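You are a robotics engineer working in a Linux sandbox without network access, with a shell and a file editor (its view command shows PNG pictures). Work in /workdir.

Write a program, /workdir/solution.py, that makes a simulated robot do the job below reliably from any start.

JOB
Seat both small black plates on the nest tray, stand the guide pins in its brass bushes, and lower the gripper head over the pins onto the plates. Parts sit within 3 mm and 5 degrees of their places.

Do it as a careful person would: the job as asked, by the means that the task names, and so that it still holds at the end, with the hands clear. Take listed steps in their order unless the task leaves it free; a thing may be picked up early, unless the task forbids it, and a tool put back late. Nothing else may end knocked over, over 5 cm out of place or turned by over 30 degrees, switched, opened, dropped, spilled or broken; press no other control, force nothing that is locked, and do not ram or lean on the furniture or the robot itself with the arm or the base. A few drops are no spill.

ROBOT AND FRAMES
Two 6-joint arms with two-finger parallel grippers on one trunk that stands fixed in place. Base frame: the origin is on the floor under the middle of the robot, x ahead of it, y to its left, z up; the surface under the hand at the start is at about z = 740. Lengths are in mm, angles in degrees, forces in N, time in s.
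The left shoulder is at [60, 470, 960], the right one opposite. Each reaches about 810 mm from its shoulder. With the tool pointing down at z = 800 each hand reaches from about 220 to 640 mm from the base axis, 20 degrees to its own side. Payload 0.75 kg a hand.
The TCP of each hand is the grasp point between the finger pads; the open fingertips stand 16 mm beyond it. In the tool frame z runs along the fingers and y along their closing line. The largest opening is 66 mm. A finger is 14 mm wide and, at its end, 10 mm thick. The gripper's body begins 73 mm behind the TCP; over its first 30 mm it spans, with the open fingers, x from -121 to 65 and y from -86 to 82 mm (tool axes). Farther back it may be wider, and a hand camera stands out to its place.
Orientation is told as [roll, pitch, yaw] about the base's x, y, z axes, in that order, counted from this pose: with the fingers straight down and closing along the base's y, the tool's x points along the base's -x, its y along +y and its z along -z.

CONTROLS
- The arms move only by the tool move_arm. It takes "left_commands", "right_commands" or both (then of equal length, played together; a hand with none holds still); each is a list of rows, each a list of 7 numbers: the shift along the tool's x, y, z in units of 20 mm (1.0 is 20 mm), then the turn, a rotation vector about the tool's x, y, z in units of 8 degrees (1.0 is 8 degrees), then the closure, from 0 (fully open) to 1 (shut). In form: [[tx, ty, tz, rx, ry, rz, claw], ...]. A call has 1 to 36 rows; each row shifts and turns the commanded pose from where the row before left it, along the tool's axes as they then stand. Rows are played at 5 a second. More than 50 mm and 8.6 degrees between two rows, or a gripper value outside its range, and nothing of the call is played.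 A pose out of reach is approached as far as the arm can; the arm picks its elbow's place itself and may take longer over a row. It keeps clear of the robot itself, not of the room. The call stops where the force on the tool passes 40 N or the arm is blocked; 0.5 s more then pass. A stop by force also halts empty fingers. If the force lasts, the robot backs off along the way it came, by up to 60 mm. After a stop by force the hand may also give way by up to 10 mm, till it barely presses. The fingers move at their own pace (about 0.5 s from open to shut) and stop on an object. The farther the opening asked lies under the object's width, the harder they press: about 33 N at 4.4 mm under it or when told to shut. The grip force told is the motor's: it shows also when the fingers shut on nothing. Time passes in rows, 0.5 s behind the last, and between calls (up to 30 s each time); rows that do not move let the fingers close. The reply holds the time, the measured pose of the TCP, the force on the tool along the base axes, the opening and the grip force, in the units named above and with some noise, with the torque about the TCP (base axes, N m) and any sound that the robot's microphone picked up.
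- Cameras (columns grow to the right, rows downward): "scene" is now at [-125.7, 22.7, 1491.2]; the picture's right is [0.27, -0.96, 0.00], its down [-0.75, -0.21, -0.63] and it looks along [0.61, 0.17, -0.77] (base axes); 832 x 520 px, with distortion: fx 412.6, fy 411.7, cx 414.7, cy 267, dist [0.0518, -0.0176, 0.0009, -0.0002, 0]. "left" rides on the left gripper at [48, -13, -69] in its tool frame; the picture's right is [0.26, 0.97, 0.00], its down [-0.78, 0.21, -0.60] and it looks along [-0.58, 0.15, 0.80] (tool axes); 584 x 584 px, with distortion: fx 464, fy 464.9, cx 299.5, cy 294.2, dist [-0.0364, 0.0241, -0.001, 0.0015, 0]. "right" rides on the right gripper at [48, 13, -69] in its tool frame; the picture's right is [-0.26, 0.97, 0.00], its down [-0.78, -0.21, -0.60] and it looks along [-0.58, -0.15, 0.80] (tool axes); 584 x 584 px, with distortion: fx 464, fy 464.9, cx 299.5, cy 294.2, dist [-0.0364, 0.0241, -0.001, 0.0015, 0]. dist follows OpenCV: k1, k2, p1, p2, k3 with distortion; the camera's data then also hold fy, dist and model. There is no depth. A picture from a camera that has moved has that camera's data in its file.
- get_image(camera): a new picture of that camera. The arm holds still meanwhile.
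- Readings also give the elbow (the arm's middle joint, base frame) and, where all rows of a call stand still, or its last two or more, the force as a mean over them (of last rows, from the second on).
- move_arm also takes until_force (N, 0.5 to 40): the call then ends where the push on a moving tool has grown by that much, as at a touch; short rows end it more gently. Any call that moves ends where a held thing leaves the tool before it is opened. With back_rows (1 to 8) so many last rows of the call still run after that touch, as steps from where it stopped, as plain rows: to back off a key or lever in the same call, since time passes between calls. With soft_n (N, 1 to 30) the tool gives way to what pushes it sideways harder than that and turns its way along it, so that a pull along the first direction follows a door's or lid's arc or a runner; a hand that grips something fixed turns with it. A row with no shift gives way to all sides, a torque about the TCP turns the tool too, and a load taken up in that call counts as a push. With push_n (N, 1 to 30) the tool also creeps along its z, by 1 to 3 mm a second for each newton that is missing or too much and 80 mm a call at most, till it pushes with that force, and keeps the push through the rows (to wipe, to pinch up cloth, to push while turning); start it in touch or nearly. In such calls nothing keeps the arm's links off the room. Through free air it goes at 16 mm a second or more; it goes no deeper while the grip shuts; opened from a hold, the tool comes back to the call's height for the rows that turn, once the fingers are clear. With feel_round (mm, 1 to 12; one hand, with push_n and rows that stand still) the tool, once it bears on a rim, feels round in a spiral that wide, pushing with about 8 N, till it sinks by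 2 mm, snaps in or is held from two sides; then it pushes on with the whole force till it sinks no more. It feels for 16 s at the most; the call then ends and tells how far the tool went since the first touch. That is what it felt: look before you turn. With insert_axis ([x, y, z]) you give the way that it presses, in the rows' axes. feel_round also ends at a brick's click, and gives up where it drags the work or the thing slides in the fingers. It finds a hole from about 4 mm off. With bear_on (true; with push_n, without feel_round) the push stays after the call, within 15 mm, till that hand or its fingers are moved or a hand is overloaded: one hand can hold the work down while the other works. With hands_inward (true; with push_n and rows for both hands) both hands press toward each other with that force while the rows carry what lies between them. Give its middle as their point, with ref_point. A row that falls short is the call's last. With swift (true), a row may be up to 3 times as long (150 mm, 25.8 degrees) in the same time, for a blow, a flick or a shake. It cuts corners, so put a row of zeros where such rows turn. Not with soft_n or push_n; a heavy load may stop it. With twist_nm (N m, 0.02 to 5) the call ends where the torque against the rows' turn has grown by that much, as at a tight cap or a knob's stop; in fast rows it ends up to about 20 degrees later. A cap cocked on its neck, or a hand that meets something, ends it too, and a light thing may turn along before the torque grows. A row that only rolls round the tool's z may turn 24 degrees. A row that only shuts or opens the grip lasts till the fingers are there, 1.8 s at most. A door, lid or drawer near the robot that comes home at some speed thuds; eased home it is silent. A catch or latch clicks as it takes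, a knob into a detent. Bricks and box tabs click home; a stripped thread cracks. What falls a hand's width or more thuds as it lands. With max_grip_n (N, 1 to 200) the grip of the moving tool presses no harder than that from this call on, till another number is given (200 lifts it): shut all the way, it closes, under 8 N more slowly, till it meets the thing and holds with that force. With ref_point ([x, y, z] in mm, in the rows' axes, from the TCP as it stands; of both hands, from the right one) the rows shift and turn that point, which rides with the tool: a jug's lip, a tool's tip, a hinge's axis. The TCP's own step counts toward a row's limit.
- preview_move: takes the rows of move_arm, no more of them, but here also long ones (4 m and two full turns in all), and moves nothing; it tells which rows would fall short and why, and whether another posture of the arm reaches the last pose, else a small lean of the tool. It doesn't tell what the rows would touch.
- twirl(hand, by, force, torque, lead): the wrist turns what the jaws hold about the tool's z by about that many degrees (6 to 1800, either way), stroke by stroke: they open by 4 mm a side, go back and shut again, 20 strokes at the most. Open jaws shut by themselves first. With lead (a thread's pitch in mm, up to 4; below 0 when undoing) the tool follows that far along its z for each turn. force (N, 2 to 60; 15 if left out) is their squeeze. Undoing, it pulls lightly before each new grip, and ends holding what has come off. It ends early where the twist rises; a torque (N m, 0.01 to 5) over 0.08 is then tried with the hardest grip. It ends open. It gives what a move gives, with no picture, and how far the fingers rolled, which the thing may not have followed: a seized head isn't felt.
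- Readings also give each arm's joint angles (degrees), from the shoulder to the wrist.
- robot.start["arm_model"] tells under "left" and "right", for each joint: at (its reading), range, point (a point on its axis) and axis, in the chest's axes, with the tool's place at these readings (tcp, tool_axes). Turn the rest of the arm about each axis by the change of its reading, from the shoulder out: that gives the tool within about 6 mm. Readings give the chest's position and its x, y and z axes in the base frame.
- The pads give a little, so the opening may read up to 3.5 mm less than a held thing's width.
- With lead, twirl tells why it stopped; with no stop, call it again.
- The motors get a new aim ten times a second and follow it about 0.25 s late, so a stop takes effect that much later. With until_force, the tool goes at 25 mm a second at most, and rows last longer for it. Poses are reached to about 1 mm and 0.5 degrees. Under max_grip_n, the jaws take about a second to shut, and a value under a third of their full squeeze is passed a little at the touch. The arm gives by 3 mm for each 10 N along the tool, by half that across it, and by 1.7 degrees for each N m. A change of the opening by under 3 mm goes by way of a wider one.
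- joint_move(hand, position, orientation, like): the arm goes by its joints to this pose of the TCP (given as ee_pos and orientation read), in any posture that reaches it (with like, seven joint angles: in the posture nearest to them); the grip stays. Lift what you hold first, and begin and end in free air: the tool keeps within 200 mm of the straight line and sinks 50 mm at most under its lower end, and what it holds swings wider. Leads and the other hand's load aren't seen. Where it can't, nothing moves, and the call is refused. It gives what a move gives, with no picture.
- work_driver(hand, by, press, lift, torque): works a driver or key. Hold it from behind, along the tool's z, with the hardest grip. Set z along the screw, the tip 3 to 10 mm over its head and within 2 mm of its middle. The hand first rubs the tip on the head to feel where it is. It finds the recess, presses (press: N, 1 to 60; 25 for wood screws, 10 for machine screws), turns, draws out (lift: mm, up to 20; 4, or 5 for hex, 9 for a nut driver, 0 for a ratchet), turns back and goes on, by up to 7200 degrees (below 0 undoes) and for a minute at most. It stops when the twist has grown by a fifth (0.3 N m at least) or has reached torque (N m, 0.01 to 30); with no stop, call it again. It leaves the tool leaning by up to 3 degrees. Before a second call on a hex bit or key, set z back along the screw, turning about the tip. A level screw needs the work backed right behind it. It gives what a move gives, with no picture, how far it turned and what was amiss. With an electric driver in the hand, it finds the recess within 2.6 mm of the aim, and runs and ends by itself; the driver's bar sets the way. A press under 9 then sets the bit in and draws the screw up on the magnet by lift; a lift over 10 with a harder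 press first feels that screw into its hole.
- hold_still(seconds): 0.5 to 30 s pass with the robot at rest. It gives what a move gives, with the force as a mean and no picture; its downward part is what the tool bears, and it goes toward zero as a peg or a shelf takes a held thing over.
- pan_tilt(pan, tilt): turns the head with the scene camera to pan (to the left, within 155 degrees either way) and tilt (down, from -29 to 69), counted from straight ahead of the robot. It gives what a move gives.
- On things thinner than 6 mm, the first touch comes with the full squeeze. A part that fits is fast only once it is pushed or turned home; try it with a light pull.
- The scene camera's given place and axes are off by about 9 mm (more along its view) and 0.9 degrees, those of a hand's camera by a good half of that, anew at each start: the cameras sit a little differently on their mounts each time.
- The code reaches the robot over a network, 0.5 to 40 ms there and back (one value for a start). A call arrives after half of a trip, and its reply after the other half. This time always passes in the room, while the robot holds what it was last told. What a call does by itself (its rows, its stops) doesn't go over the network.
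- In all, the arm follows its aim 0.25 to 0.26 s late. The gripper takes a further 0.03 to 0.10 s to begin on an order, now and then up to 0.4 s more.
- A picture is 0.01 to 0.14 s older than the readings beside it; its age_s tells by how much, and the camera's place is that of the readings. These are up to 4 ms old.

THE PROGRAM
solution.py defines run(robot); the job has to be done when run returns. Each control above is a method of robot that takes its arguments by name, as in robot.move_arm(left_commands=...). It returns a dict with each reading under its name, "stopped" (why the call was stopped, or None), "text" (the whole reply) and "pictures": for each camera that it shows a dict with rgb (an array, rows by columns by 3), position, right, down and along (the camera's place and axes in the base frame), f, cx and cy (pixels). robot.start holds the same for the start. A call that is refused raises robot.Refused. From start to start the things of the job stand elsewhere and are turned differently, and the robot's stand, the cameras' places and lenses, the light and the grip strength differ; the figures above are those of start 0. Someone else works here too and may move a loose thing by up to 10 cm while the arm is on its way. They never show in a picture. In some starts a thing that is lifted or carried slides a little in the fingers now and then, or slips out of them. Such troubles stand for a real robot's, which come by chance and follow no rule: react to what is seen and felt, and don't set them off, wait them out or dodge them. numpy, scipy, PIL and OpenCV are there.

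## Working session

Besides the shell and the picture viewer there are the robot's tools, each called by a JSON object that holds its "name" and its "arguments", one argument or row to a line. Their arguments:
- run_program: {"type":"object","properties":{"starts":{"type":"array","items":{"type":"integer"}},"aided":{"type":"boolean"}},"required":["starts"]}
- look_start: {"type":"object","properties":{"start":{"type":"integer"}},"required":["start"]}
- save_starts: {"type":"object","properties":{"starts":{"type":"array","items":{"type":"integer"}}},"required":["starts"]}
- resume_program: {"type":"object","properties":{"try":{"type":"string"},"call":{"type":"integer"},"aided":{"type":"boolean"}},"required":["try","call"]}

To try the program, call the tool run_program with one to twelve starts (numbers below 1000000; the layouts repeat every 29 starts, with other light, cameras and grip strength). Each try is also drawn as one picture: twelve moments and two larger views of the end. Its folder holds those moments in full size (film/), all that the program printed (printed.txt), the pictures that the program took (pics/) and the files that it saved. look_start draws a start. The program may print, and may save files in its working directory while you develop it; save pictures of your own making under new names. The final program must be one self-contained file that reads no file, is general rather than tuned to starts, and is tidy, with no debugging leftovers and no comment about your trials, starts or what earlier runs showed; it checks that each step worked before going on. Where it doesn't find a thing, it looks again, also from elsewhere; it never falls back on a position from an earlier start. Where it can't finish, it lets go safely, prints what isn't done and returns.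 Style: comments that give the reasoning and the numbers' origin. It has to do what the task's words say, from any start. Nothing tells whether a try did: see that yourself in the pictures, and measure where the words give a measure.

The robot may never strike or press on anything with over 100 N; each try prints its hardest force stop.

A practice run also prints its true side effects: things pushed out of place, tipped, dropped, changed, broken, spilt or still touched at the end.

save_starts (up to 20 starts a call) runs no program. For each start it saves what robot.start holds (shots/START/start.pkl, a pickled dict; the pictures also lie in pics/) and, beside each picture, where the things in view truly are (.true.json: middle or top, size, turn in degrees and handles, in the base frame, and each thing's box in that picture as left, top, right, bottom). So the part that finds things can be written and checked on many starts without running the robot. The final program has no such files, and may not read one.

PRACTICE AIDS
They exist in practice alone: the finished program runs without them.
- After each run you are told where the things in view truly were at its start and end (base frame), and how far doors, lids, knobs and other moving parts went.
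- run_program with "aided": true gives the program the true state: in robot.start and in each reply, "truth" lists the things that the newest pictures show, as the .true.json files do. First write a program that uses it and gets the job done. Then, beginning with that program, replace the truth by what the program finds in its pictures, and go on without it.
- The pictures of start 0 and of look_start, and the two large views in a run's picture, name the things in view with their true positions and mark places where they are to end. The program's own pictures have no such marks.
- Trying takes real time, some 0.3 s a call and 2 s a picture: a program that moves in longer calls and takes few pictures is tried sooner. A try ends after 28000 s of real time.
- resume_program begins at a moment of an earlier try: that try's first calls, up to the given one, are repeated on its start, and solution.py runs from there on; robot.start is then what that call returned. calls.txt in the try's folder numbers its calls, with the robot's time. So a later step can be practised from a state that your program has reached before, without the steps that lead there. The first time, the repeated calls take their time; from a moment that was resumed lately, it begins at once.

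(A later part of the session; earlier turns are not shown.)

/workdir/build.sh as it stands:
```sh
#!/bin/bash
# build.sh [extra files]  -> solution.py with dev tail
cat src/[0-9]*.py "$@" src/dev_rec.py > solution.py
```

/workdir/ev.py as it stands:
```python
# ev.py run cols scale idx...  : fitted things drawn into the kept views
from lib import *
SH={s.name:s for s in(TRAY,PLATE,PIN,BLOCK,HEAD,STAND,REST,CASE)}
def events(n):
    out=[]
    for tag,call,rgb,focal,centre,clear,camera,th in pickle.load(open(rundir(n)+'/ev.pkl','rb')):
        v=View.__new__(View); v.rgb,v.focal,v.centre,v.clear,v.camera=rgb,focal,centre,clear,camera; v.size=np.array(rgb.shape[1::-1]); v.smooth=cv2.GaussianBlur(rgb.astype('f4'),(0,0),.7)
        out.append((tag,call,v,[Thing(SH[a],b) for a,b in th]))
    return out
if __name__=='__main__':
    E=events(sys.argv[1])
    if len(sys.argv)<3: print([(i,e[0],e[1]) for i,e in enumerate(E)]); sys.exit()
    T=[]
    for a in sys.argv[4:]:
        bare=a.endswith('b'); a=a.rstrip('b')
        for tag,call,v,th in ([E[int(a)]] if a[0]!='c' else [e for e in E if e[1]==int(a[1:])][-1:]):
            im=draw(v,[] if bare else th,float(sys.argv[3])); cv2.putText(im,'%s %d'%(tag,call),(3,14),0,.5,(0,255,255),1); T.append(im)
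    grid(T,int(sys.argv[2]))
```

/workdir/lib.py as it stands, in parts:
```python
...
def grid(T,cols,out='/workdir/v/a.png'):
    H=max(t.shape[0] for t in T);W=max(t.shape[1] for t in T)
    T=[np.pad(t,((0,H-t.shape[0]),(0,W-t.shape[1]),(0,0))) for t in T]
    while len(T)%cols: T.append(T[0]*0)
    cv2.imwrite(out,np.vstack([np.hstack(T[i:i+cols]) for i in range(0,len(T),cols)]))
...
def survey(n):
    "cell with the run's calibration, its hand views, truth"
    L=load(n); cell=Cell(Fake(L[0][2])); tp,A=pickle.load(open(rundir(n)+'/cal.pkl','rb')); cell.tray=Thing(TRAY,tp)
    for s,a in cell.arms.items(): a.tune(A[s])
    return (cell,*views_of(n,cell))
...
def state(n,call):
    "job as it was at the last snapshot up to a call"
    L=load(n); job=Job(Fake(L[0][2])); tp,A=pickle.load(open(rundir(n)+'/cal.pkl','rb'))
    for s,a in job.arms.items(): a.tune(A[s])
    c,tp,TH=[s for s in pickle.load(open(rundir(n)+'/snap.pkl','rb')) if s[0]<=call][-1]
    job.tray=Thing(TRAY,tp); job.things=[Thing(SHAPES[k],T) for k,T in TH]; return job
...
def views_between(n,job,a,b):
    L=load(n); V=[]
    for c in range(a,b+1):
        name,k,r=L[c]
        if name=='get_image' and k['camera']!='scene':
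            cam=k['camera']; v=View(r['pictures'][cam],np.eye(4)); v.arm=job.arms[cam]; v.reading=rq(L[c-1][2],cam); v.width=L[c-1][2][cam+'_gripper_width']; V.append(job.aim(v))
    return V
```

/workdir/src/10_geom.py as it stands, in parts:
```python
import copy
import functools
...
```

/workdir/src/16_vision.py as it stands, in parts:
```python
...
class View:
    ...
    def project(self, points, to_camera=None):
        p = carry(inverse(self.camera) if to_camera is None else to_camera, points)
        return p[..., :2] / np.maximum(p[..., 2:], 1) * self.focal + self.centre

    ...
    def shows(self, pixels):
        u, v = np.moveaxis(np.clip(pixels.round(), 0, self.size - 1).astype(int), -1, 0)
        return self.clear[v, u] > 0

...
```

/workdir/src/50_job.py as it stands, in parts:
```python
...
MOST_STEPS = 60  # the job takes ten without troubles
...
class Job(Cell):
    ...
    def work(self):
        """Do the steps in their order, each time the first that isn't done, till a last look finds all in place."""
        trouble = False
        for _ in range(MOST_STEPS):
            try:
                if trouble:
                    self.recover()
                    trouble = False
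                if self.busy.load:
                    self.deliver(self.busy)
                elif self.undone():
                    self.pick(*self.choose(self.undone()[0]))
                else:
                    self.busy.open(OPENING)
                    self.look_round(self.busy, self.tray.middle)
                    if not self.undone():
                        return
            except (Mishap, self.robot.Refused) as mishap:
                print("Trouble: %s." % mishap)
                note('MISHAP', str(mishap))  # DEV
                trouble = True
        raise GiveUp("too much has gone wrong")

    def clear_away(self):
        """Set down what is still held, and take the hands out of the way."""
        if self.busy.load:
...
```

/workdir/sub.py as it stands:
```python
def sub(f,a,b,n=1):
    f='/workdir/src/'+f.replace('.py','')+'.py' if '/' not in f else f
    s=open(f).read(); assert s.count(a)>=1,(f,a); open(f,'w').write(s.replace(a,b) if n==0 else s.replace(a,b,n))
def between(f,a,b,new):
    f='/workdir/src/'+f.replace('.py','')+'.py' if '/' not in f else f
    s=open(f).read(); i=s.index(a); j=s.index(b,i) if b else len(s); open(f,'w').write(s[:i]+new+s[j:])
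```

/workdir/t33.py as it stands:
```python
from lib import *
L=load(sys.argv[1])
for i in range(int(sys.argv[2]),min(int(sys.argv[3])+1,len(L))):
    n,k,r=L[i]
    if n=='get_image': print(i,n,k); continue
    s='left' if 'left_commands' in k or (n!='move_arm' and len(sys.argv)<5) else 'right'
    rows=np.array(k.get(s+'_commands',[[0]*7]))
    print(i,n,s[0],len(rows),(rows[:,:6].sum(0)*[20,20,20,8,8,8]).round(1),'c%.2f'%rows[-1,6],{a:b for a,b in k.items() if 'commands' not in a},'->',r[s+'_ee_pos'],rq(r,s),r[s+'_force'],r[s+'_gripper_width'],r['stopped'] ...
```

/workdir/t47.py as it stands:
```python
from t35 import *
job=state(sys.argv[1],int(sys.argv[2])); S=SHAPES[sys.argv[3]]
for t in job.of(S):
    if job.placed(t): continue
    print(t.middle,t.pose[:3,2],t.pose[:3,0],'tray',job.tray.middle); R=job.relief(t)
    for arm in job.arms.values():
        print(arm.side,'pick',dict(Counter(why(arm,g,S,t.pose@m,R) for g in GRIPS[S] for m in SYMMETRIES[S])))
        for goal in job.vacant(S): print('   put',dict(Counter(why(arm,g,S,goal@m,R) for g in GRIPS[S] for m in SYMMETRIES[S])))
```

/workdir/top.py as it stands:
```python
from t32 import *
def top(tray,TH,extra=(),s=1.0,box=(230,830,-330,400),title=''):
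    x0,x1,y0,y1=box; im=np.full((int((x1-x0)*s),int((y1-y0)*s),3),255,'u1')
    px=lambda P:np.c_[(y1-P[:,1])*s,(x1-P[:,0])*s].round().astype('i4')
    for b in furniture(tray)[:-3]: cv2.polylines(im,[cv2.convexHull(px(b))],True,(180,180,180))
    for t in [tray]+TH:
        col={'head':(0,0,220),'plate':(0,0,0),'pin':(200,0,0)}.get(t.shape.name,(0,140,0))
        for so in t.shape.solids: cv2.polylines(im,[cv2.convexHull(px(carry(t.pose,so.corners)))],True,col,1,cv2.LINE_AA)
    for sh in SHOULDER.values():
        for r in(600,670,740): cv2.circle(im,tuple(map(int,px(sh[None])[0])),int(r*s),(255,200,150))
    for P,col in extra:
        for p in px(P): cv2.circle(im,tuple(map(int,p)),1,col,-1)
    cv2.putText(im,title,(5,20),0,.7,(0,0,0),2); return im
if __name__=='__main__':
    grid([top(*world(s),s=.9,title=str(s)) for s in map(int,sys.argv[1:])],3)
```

```bash
cd /workdir && for d in runs/02[3-7]_*; do [ -f $d/log.txt ] && awk -v d=${d#runs/} '/PLAN|CLEAR/{p=$3} /shut/{n++} /left the tool|slipped out/{if($0~/MISHAP/) s=s" "p"#"n} /no longer/{m++} END{print d, "picks",n, "slips:",s, "moved:",m}' $d/log.txt; done; python t33.py 27.23 156 158 | cut -c1-200; python t47.py 27.24 163 plate
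```

```text
023_start0 picks 1 slips:  moved: 
023_start1 picks 6 slips:  moved: 
023_start2 picks 6 slips:  moved: 
023_start3 picks 5 slips:  moved: 
023_start5 picks 6 slips:  moved: 
023_start6 picks 5 slips:  moved: 
024_start0 picks 5 slips:  moved: 
024_start11 picks 8 slips:  plate#3 moved: 
024_start12 picks 23 slips:  moved: 
024_start6 picks 7 slips:  moved: 
024_start7 picks 4 slips:  moved: 
024_start8 picks 8 slips:  plate#1 plate#2 moved: 1
025_start0 picks 5 slips:  moved: 
026_start13 picks 7 slips:  moved: 1
026_start14 picks 6 slips:  moved: 
026_start15 picks 7 slips:  plate#1 moved: 
026_start16 picks 6 slips:  moved: 
026_start17 picks 7 slips:  plate#2 moved: 
026_start7 picks 6 slips:  moved: 
027_start18 picks 7 slips:  moved: 
027_start19 picks 6 slips:  moved: 
027_start20 picks 6 slips:  moved: 
027_start21 picks 5 slips:  moved: 
027_start22 picks 7 slips:  moved: 
027_start23 picks 3 slips:  plate#2 plate#3 moved: 54
027_start24 picks 3 slips:  plate#1 plate#3 moved: 
027_start4 picks 5 slips:  moved: 
156 get_image {'camera': 'left'}
157 move_arm l 23 [  37.1 -214.8  -55.3   12.2   -0.7  135.1] c1.00 {} -> [412.5, 204.2, 848.6] [  33.    24.2   98.6   10.7   54.7 -113.7] [-3.0, 2.1, -0.1] 0.0 stopped in row 17 (left hand): the hel
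158 hold_still l 1 [0 0 0 0 0 0] c0.00 {'seconds': 0.5} -> [412.9, 203.8, 848.5] [  33.    24.3   98.4   10.7   54.8 -113.7] [-3.2, 3.2, 1.2] 0.0 
{'plate': 377, 'pin': 29, 'head': 175}
[541.25  16.73 752.97] [0.38 0.12 0.92] [-0.29  0.96  0.  ] tray [311.94 144.22 757.  ]
left pick {'reach0': 702, 'body46': 6, 'body48': 12, 'body52': 19, 'fingers57': 7, 'body57': 8}
   put {'ok46': 190, 'body46': 80, 'body57': 60, 'ok57': 57, 'body52': 83, 'ok52': 91, 'body48': 82, 'ok48': 96, 'reach0': 1, 'reach1': 13, 'fingers57': 1}
right pick {'reach0': 754}
   put {'reach0': 606, 'body46': 29, 'body48': 37, 'body52': 38, 'body57': 26, 'ok48': 6, 'ok52': 7, 'ok57': 5}
```

```bash
cd /workdir && cat > t50.py <<'E'
# t50.py run x y z calls... : crops round a point in the hand pictures of these calls
from lib import *
job=state(sys.argv[1],10**6); P=np.array(list(map(float,sys.argv[2:5]))); T=[]
for v in views_between(sys.argv[1],job,int(sys.argv[5]),int(sys.argv[6])):
    u=v.project(P).round().astype(int); r=int(464*80/np.linalg.norm(v.camera[:3,3]-P))
    if v.shows(u[None].astype(float))[0]: T.append(cv2.resize(np.pad(v.rgb[...,::-1],((r,r),(r,r),(0,0)))[u[1]:u[1]+2*r,u[0]:u[0]+2*r],(360,360),interpolation=cv2.INTER_CUBIC))
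grid(T[:8],4,sys.argv[7] if len(sys.argv)>7 else 'v/a.png')
E
python t50.py 27.23 422 210 756 158 172 v/a.png; python t50.py 27.24 541 17 752 150 164 v/b.png; python -c "
import cv2,numpy as np
a,b=cv2.imread('v/a.png'),cv2.imread('v/b.png'); cv2.imwrite('v/a.png',np.vstack([a[:360],b[:360]]))"
```

```text
(no output)
```

View /workdir/v/a.png

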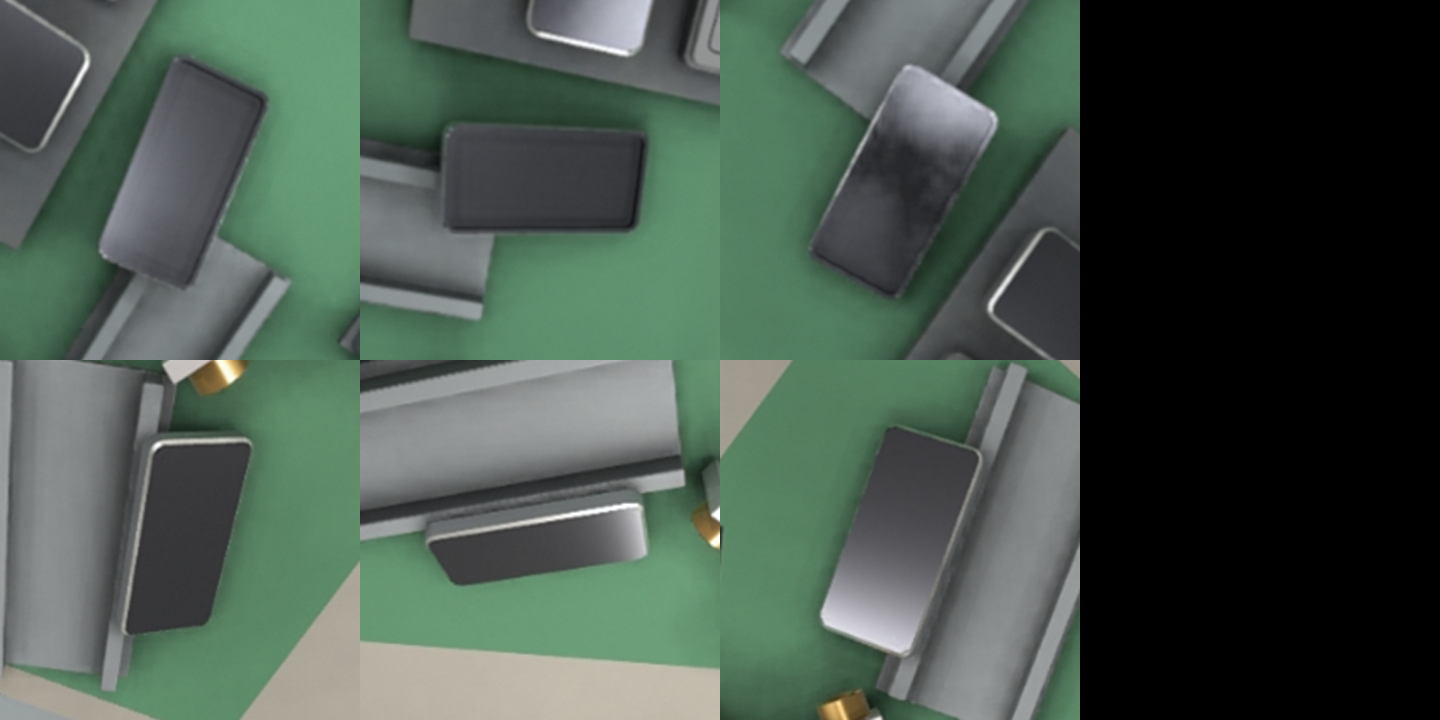

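```bash
cd /workdir && cat t32.py | head -60; cat t35.py; python top.py 9 10 28 26 18 19
```

```text
from t26 import *
import time
TR=pickle.load(open('truth.pkl','rb'))
print({s.name:len(g) for s,g in GRIPS.items()})
def world(s):
    tr=list(TR[s].values()); TH=true_things(tr); tray=[t for t in TH if t.shape is TRAY][0]; TH.remove(tray)
    for t in tr:
        if t['name'] in('small black plate','gripper head') and t['tilt'] not in(0,90) and not any(np.linalg.norm(o.middle-t['centre'])<5 for o in TH):
            S,dy=SH[t['name']]; C=[]
            for ax in((1,0),(-1,0),(0,1),(0,-1)):
                T=shift(np.array(t['centre']))@turn(0,0,t['yaw']+dy)@turn(*(np.array(ax)*t['tilt']),0)@shift(-S.middle); o=Thing(S,T)
                R=Relief(TH+[tray],furniture(tray)); C.append((abs(np.ptp(o.corners[:,2])-np.ptp(t['foot_top_z']))+abs(R.clearance(carry(T,S.cloud),0))+max(0,-R.clearance(carry(T,S.cloud),0)),o))
            TH.append(min(C,key=lambda c:c[0])[1])
    for t in TH:
        if t.shape is HEAD and s in(9,10,24,26,28): t.pose=t.pose@shift(HEAD.middle)@turn(180,0,0)@shift(-HEAD.middle)
    b=[t for t in TH if t.shape is BLOCK][0]; TH+=[Thing(PIN,b.pose@shift(x,0,5)) for x in(-25,25)]
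    return tray,TH
def desc(st):
    T=st.pose@st.grip.pose; q=st.arm.solve(T); return '%s g%.1f lean%d c%.1f'%(st.arm.side[0],st.grip.cost,angle(T[:3,2],-UP),st.cost)
if __name__=='__main__':
  arms=[Linkage(s) for s in SHOULDER]
  for s in map(int,sys.argv[1:] or range(29)):
    tray,TH=world(s); out=str(s); t0=time.time()
    for S,goals in PLACES.items():
        for t,g in zip([t for t in TH if t.shape is S],goals):
            if os.environ.get('H') and S is not HEAD: t.pose=tray.pose@g; continue
            out+=' |'+S.name[:2]
            P=Plan(S,tray.pose@g,arms,[o for o in TH+[tray] if o is not t],tray)
            for k in range(4):
                c,pick=P.pick(t.pose)
                if not pick: out+=' FAIL'; break
                put=P.put((pick.arm,pick.grip)); done=put.final
                out+=' %s%.0f'%(pick.arm.side[0],c)+('' if done else str((carry(put.pose,S.middle)-tray.pose[:3,3]).astype(int)))+('' if c<8 else '(w%d g%.0f+%.0f)'%(pick.grip.width,pick.grip.cost,pick.cost)); t.pose=put.pose
                if done: break
    print(out,round(time.time()-t0),flush=True)
# why stances fail: t35.py layout shape idx
from t32 import *
from collections import Counter
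def why(arm,grip,shape,T,relief):
    tool=T@grip.pose
    if tool[2,2]>-.3: return 'flat'
    path=[]
    for i,at in enumerate((tool, tool @ shift(0, 0, -grip.approach), shift(LIFT * UP) @ tool, shift(1.5 * LIFT * UP) @ tool)):
        path.append(arm.solve(at))
        if path[-1] is None: return 'reach%d'%i
        if np.abs(path[-1] - path[0]).max() > 50: return 'swing'
    body = min(relief.clearance(arm_points(arm, q, HAND_POINTS), 8) for q in path[:2])
    if body<5: return 'body%d'%grip.width
    return ('ok' if stance(arm,grip,T,relief) else 'fingers')+'%d'%grip.width
if __name__=='__main__':
  arms=[Linkage(s) for s in SHOULDER]
  for a in sys.argv[1:]:
    s,n,i=a.split('.'); tray,TH=world(int(s)); S={'p':PLATE,'i':PIN,'h':HEAD}[n]; t=[t for t in TH if t.shape is S][int(i)]
    R=Relief([o for o in TH+[tray] if o is not t],furniture(tray)); print(a,t.middle,numbers(t.pose)[3:],'tray',tray.middle)
    for arm in arms:
        print('  ',arm.side,'d=%.0f'%np.linalg.norm((t.middle-SHOULDER[arm.side])[:2]),'pick',dict(Counter(why(arm,g,S,t.pose@m,R) for g in GRIPS[S] for m in SYMMETRIES[S])),'put',dict(Counter(why(arm,g,S,tray.pose@PLACES[S][int(i)]@m,R) for g in GRIPS[S] for m in SYMMETRIES[S])))
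        P=stances(t.pose,R,[(arm,g) for g in GRIPS[S]]); print('     ',[desc(x) for x in sorted(P.values(),key=lambda x:x.cost+x.grip.cost)[:4]])
{'plate': 377, 'pin': 29, 'head': 175}
```

View /workdir/v/a.png

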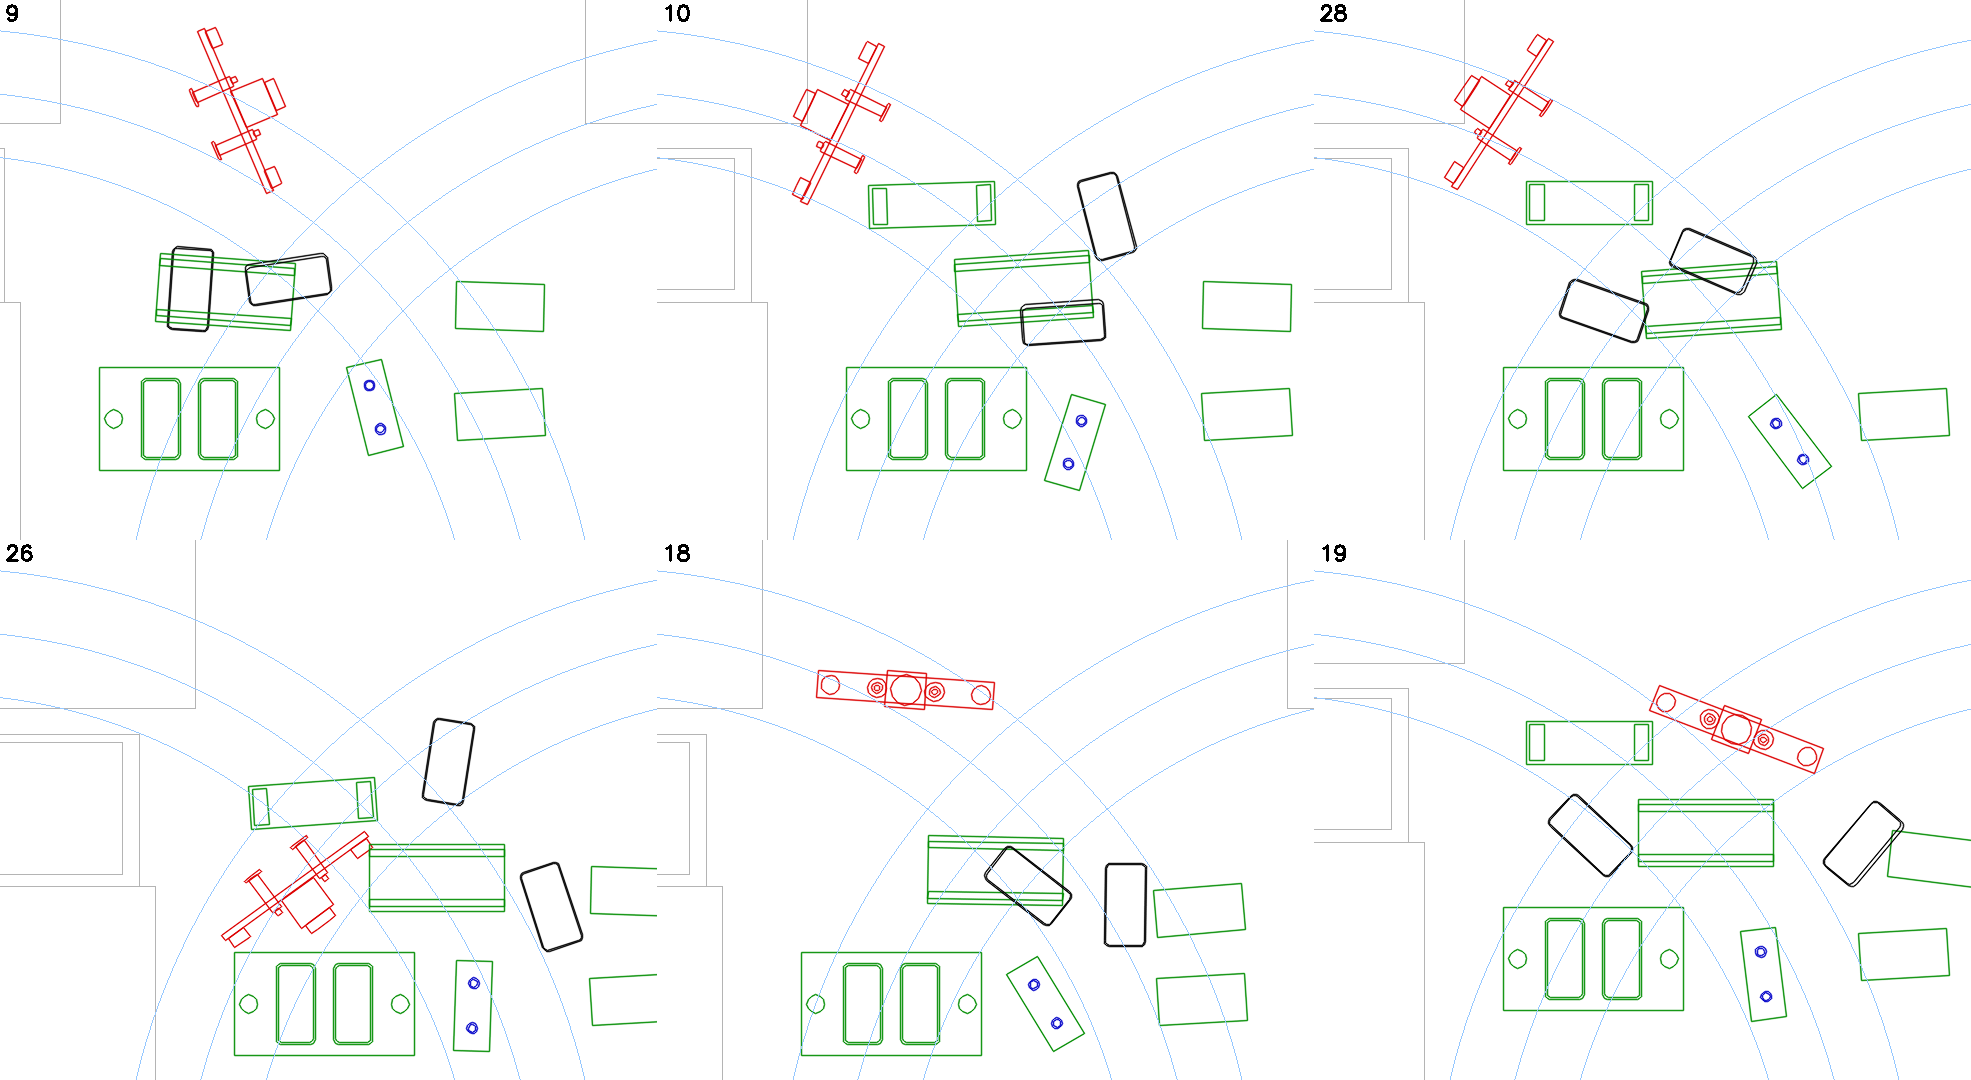

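```bash
cd /workdir && python t35.py 9.h.0 10.h.0 28.h.0 | cut -c1-260; ls runs | tr '\n' ' '; cat > t51.py <<'E'
from lib import *
T=[]
for n in sys.argv[1:]:
    cell,V,tr=survey(n); h=[t for t in tr if t['name']=='gripper head'][0]; P=np.array(h['centre']); print(h, [(t['name'],t['centre'],t.get('size'),t['yaw']) for t in tr if t['name'] in('piping chart','parking stand','nest tray')])
    V=[v for v in V if v.shows(v.project(P)[None])[0]]; V.sort(key=lambda v:np.linalg.norm(v.camera[:3,3]-P))
    T+=[v.rgb[...,::-1] for v in V[:3]]
grid(T,3)
E
python t51.py 13.9 13.10
```

```text
{'plate': 377, 'pin': 29, 'head': 175}
9.h.0 [710. 132. 760.] [ -23.32  114.64 -114.64] tray [365. 190. 757.]
   left d=733 pick {'flat': 213, 'reach0': 137} put {'ok40': 18, 'ok44': 15, 'reach1': 8, 'flat': 202, 'body44': 3, 'ok34': 94, 'reach0': 10}
      []
   right d=886 pick {'flat': 213, 'reach0': 137} put {'reach0': 147, 'flat': 202, 'reach2': 1}
      []
10.h.0 [696. 201. 760.] [-88.31  20.39 -20.39] tray [365.  90. 757.]
   left d=691 pick {'flat': 213, 'reach0': 116, 'ok22': 4, 'ok20': 2, 'ok25': 4, 'ok28': 2, 'fingers57': 2, 'body22': 4, 'reach2': 2, 'reach1': 1} put {'ok40': 14, 'reach1': 17, 'reach0': 20, 'ok44': 13, 'flat': 202, 'body44': 3, 'ok34': 81}
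      ['l g25.2 lean15 c1.9', 'l g26.0 lean30 c1.5', 'l g25.7 lean15 c1.9', 'l g25.7 lean15 c1.9']
   right d=925 pick {'flat': 213, 'reach0': 137} put {'reach0': 100, 'ok40': 5, 'body40': 1, 'reach2': 4, 'ok44': 3, 'flat': 202, 'body44': 3, 'ok34': 32}
      []
28.h.0 [708. 197. 760.] [-87.28  25.85 -25.85] tray [365.  90. 757.]
   left d=703 pick {'flat': 213, 'reach0': 113, 'ok22': 4, 'ok20': 2, 'ok25': 2, 'ok28': 2, 'body22': 6, 'body20': 4, 'fingers57': 1, 'reach2': 1, 'body57': 2} put {'ok40': 14, 'reach1': 17, 'reach0': 20, 'ok44': 13, 'flat': 202, 'body44': 3, 'ok34': 81}
      ['l g25.7 lean15 c3.0', 'l g25.2 lean15 c3.5', 'l g25.7 lean15 c3.6', 'l g27.8 lean30 c1.6']
   right d=930 pick {'flat': 213, 'reach0': 137} put {'reach0': 100, 'ok40': 6, 'reach2': 4, 'ok44': 3, 'flat': 202, 'body44': 3, 'ok34': 32}
      []
003_start11 004_start0 005_start0 006_start0 007_start9 008_start9 009_start0 010_start0 011_start0 012_start0 013_start1 013_start10 013_start12 013_start13 013_start20 013_start23 013_start24 013_start26 013_start9 014_start25 014_start26 015_start4 016_start4 017_start4 018_start4 019_start4 020_start4 021_start21 021_start4 021_start5 022_start17 022_start4 023_start0 023_start1 023_start2 023_start3 023_start5 023_start6 024_start0 024_start11 024_start12 024_start6 024_start7 024_start8 025_start0 026_start13 026_start14 026_start15 026_start16 026_start17 026_start7 027_start18 027_start19 027_start20 027_start21 027_start22 027_start23 027_start24 027_start4 {'name': 'gripper head', 'centre': [710.0, 132.0, 760.0], 'size': [196.0, 40.0, 91.0], 'yaw': -157.0, 'tilt': 90, 'foot_top_z': [740.0, 780.0]} [('nest tray', [365.0, 190.0, 757.0], [200.0, 115.0, 34.0], -90.0), ('parking stand', [646.0, 135.0, 761.0], [140.0, 48.0, 42.0], -74.0)]
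{'name': 'gripper head', 'centre': [696.0, 201.0, 760.0], 'size': [196.0, 40.0, 91.0], 'yaw': -26.0, 'tilt': 90, 'foot_top_z': [740.0, 780.0]} [('nest tray', [365.0, 90.0, 757.0], [200.0, 115.0, 34.0], -90.0), ('parking stand', [603.0, 95.0, 761.0], [140.0, 48.0, 42.0], -88.0)]
```

View /workdir/v/a.png

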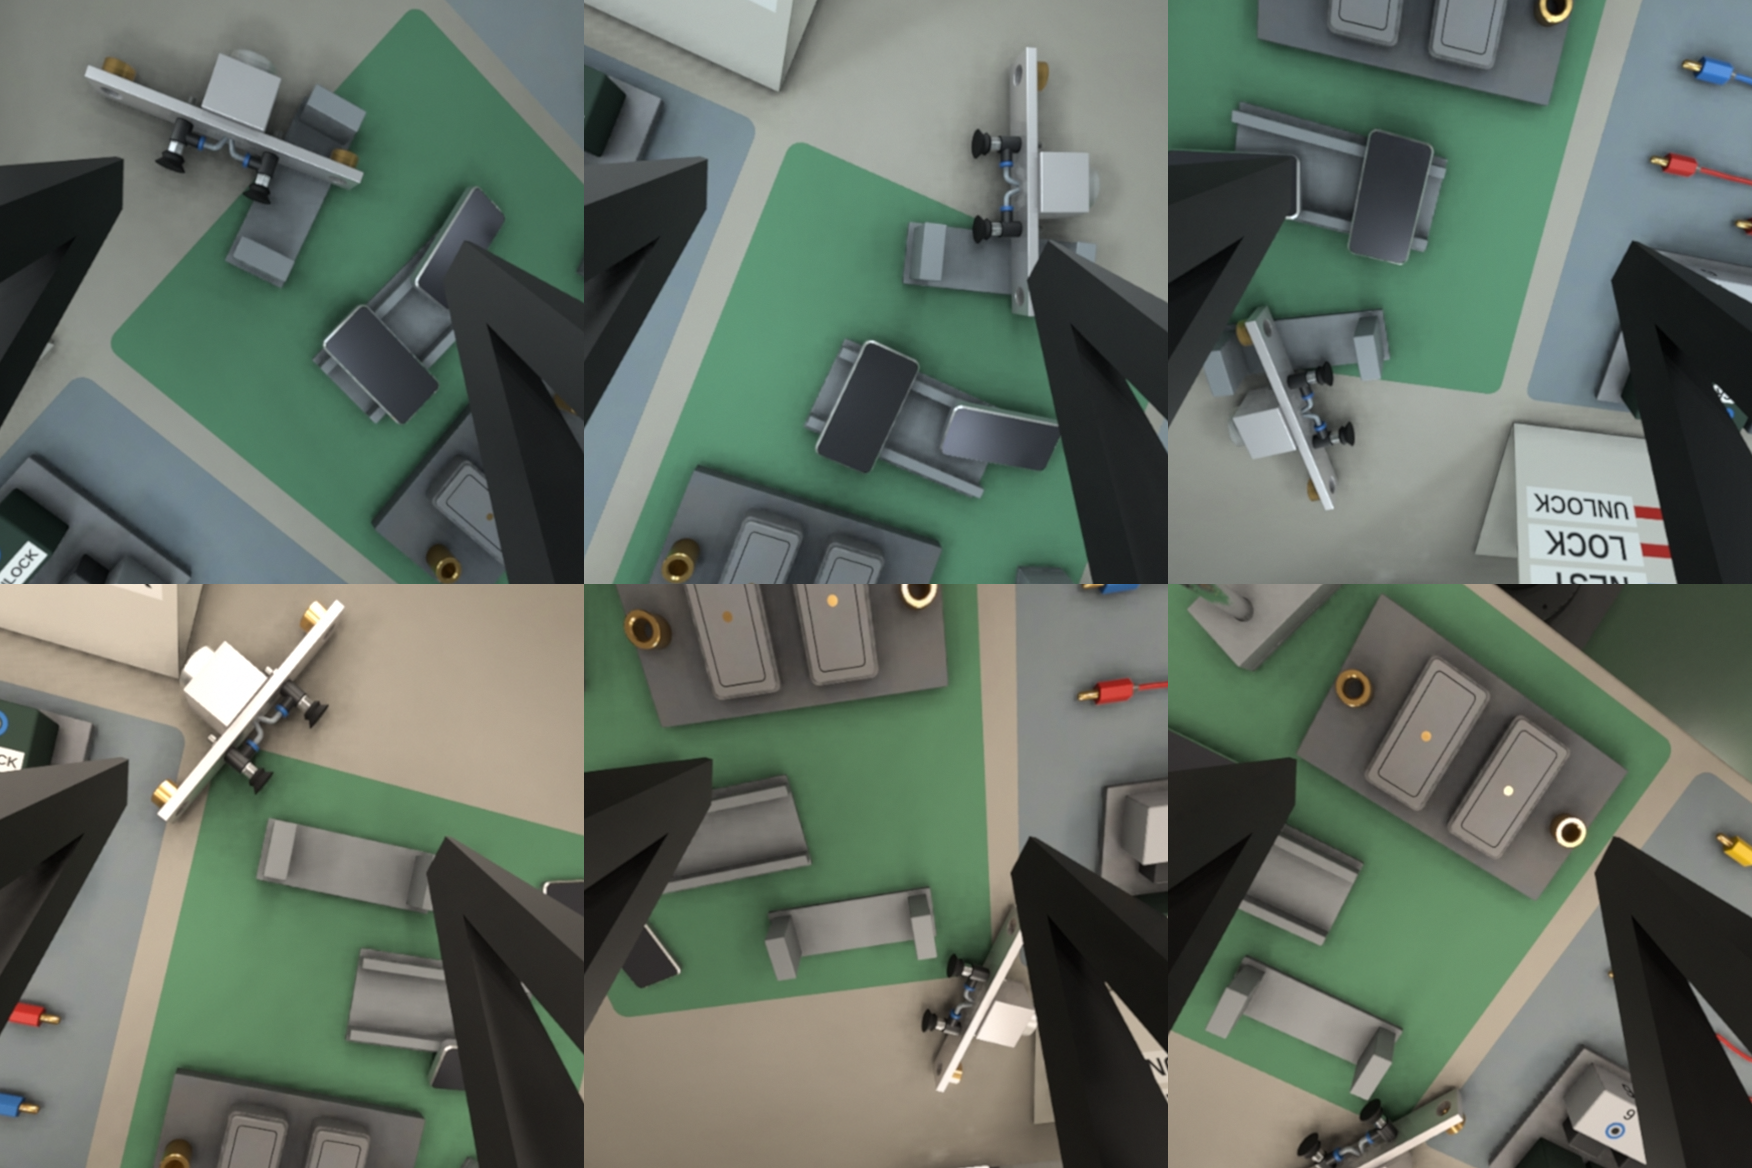

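```bash
cd /workdir && cat > /tmp/e.py <<'E'
from sub import *
sub('50_job','''        trouble = False
        for _ in range(MOST_STEPS):''','''        trouble, troubles = False, collections.Counter()
        for _ in range(MOST_STEPS):''')
sub('50_job','''                trouble = True
        raise''','''                trouble = True
                troubles[str(mishap)] += 1
                if troubles[str(mishap)] > 6:
                    break
        raise''')
sub('10_geom','import copy','import collections\nimport copy')
E
PYTHONPATH=. python /tmp/e.py; ./build.sh; python -c "import solution"; python ev.py 27.18 3 1 c285 c291 c307
```

```text
(no output)
```

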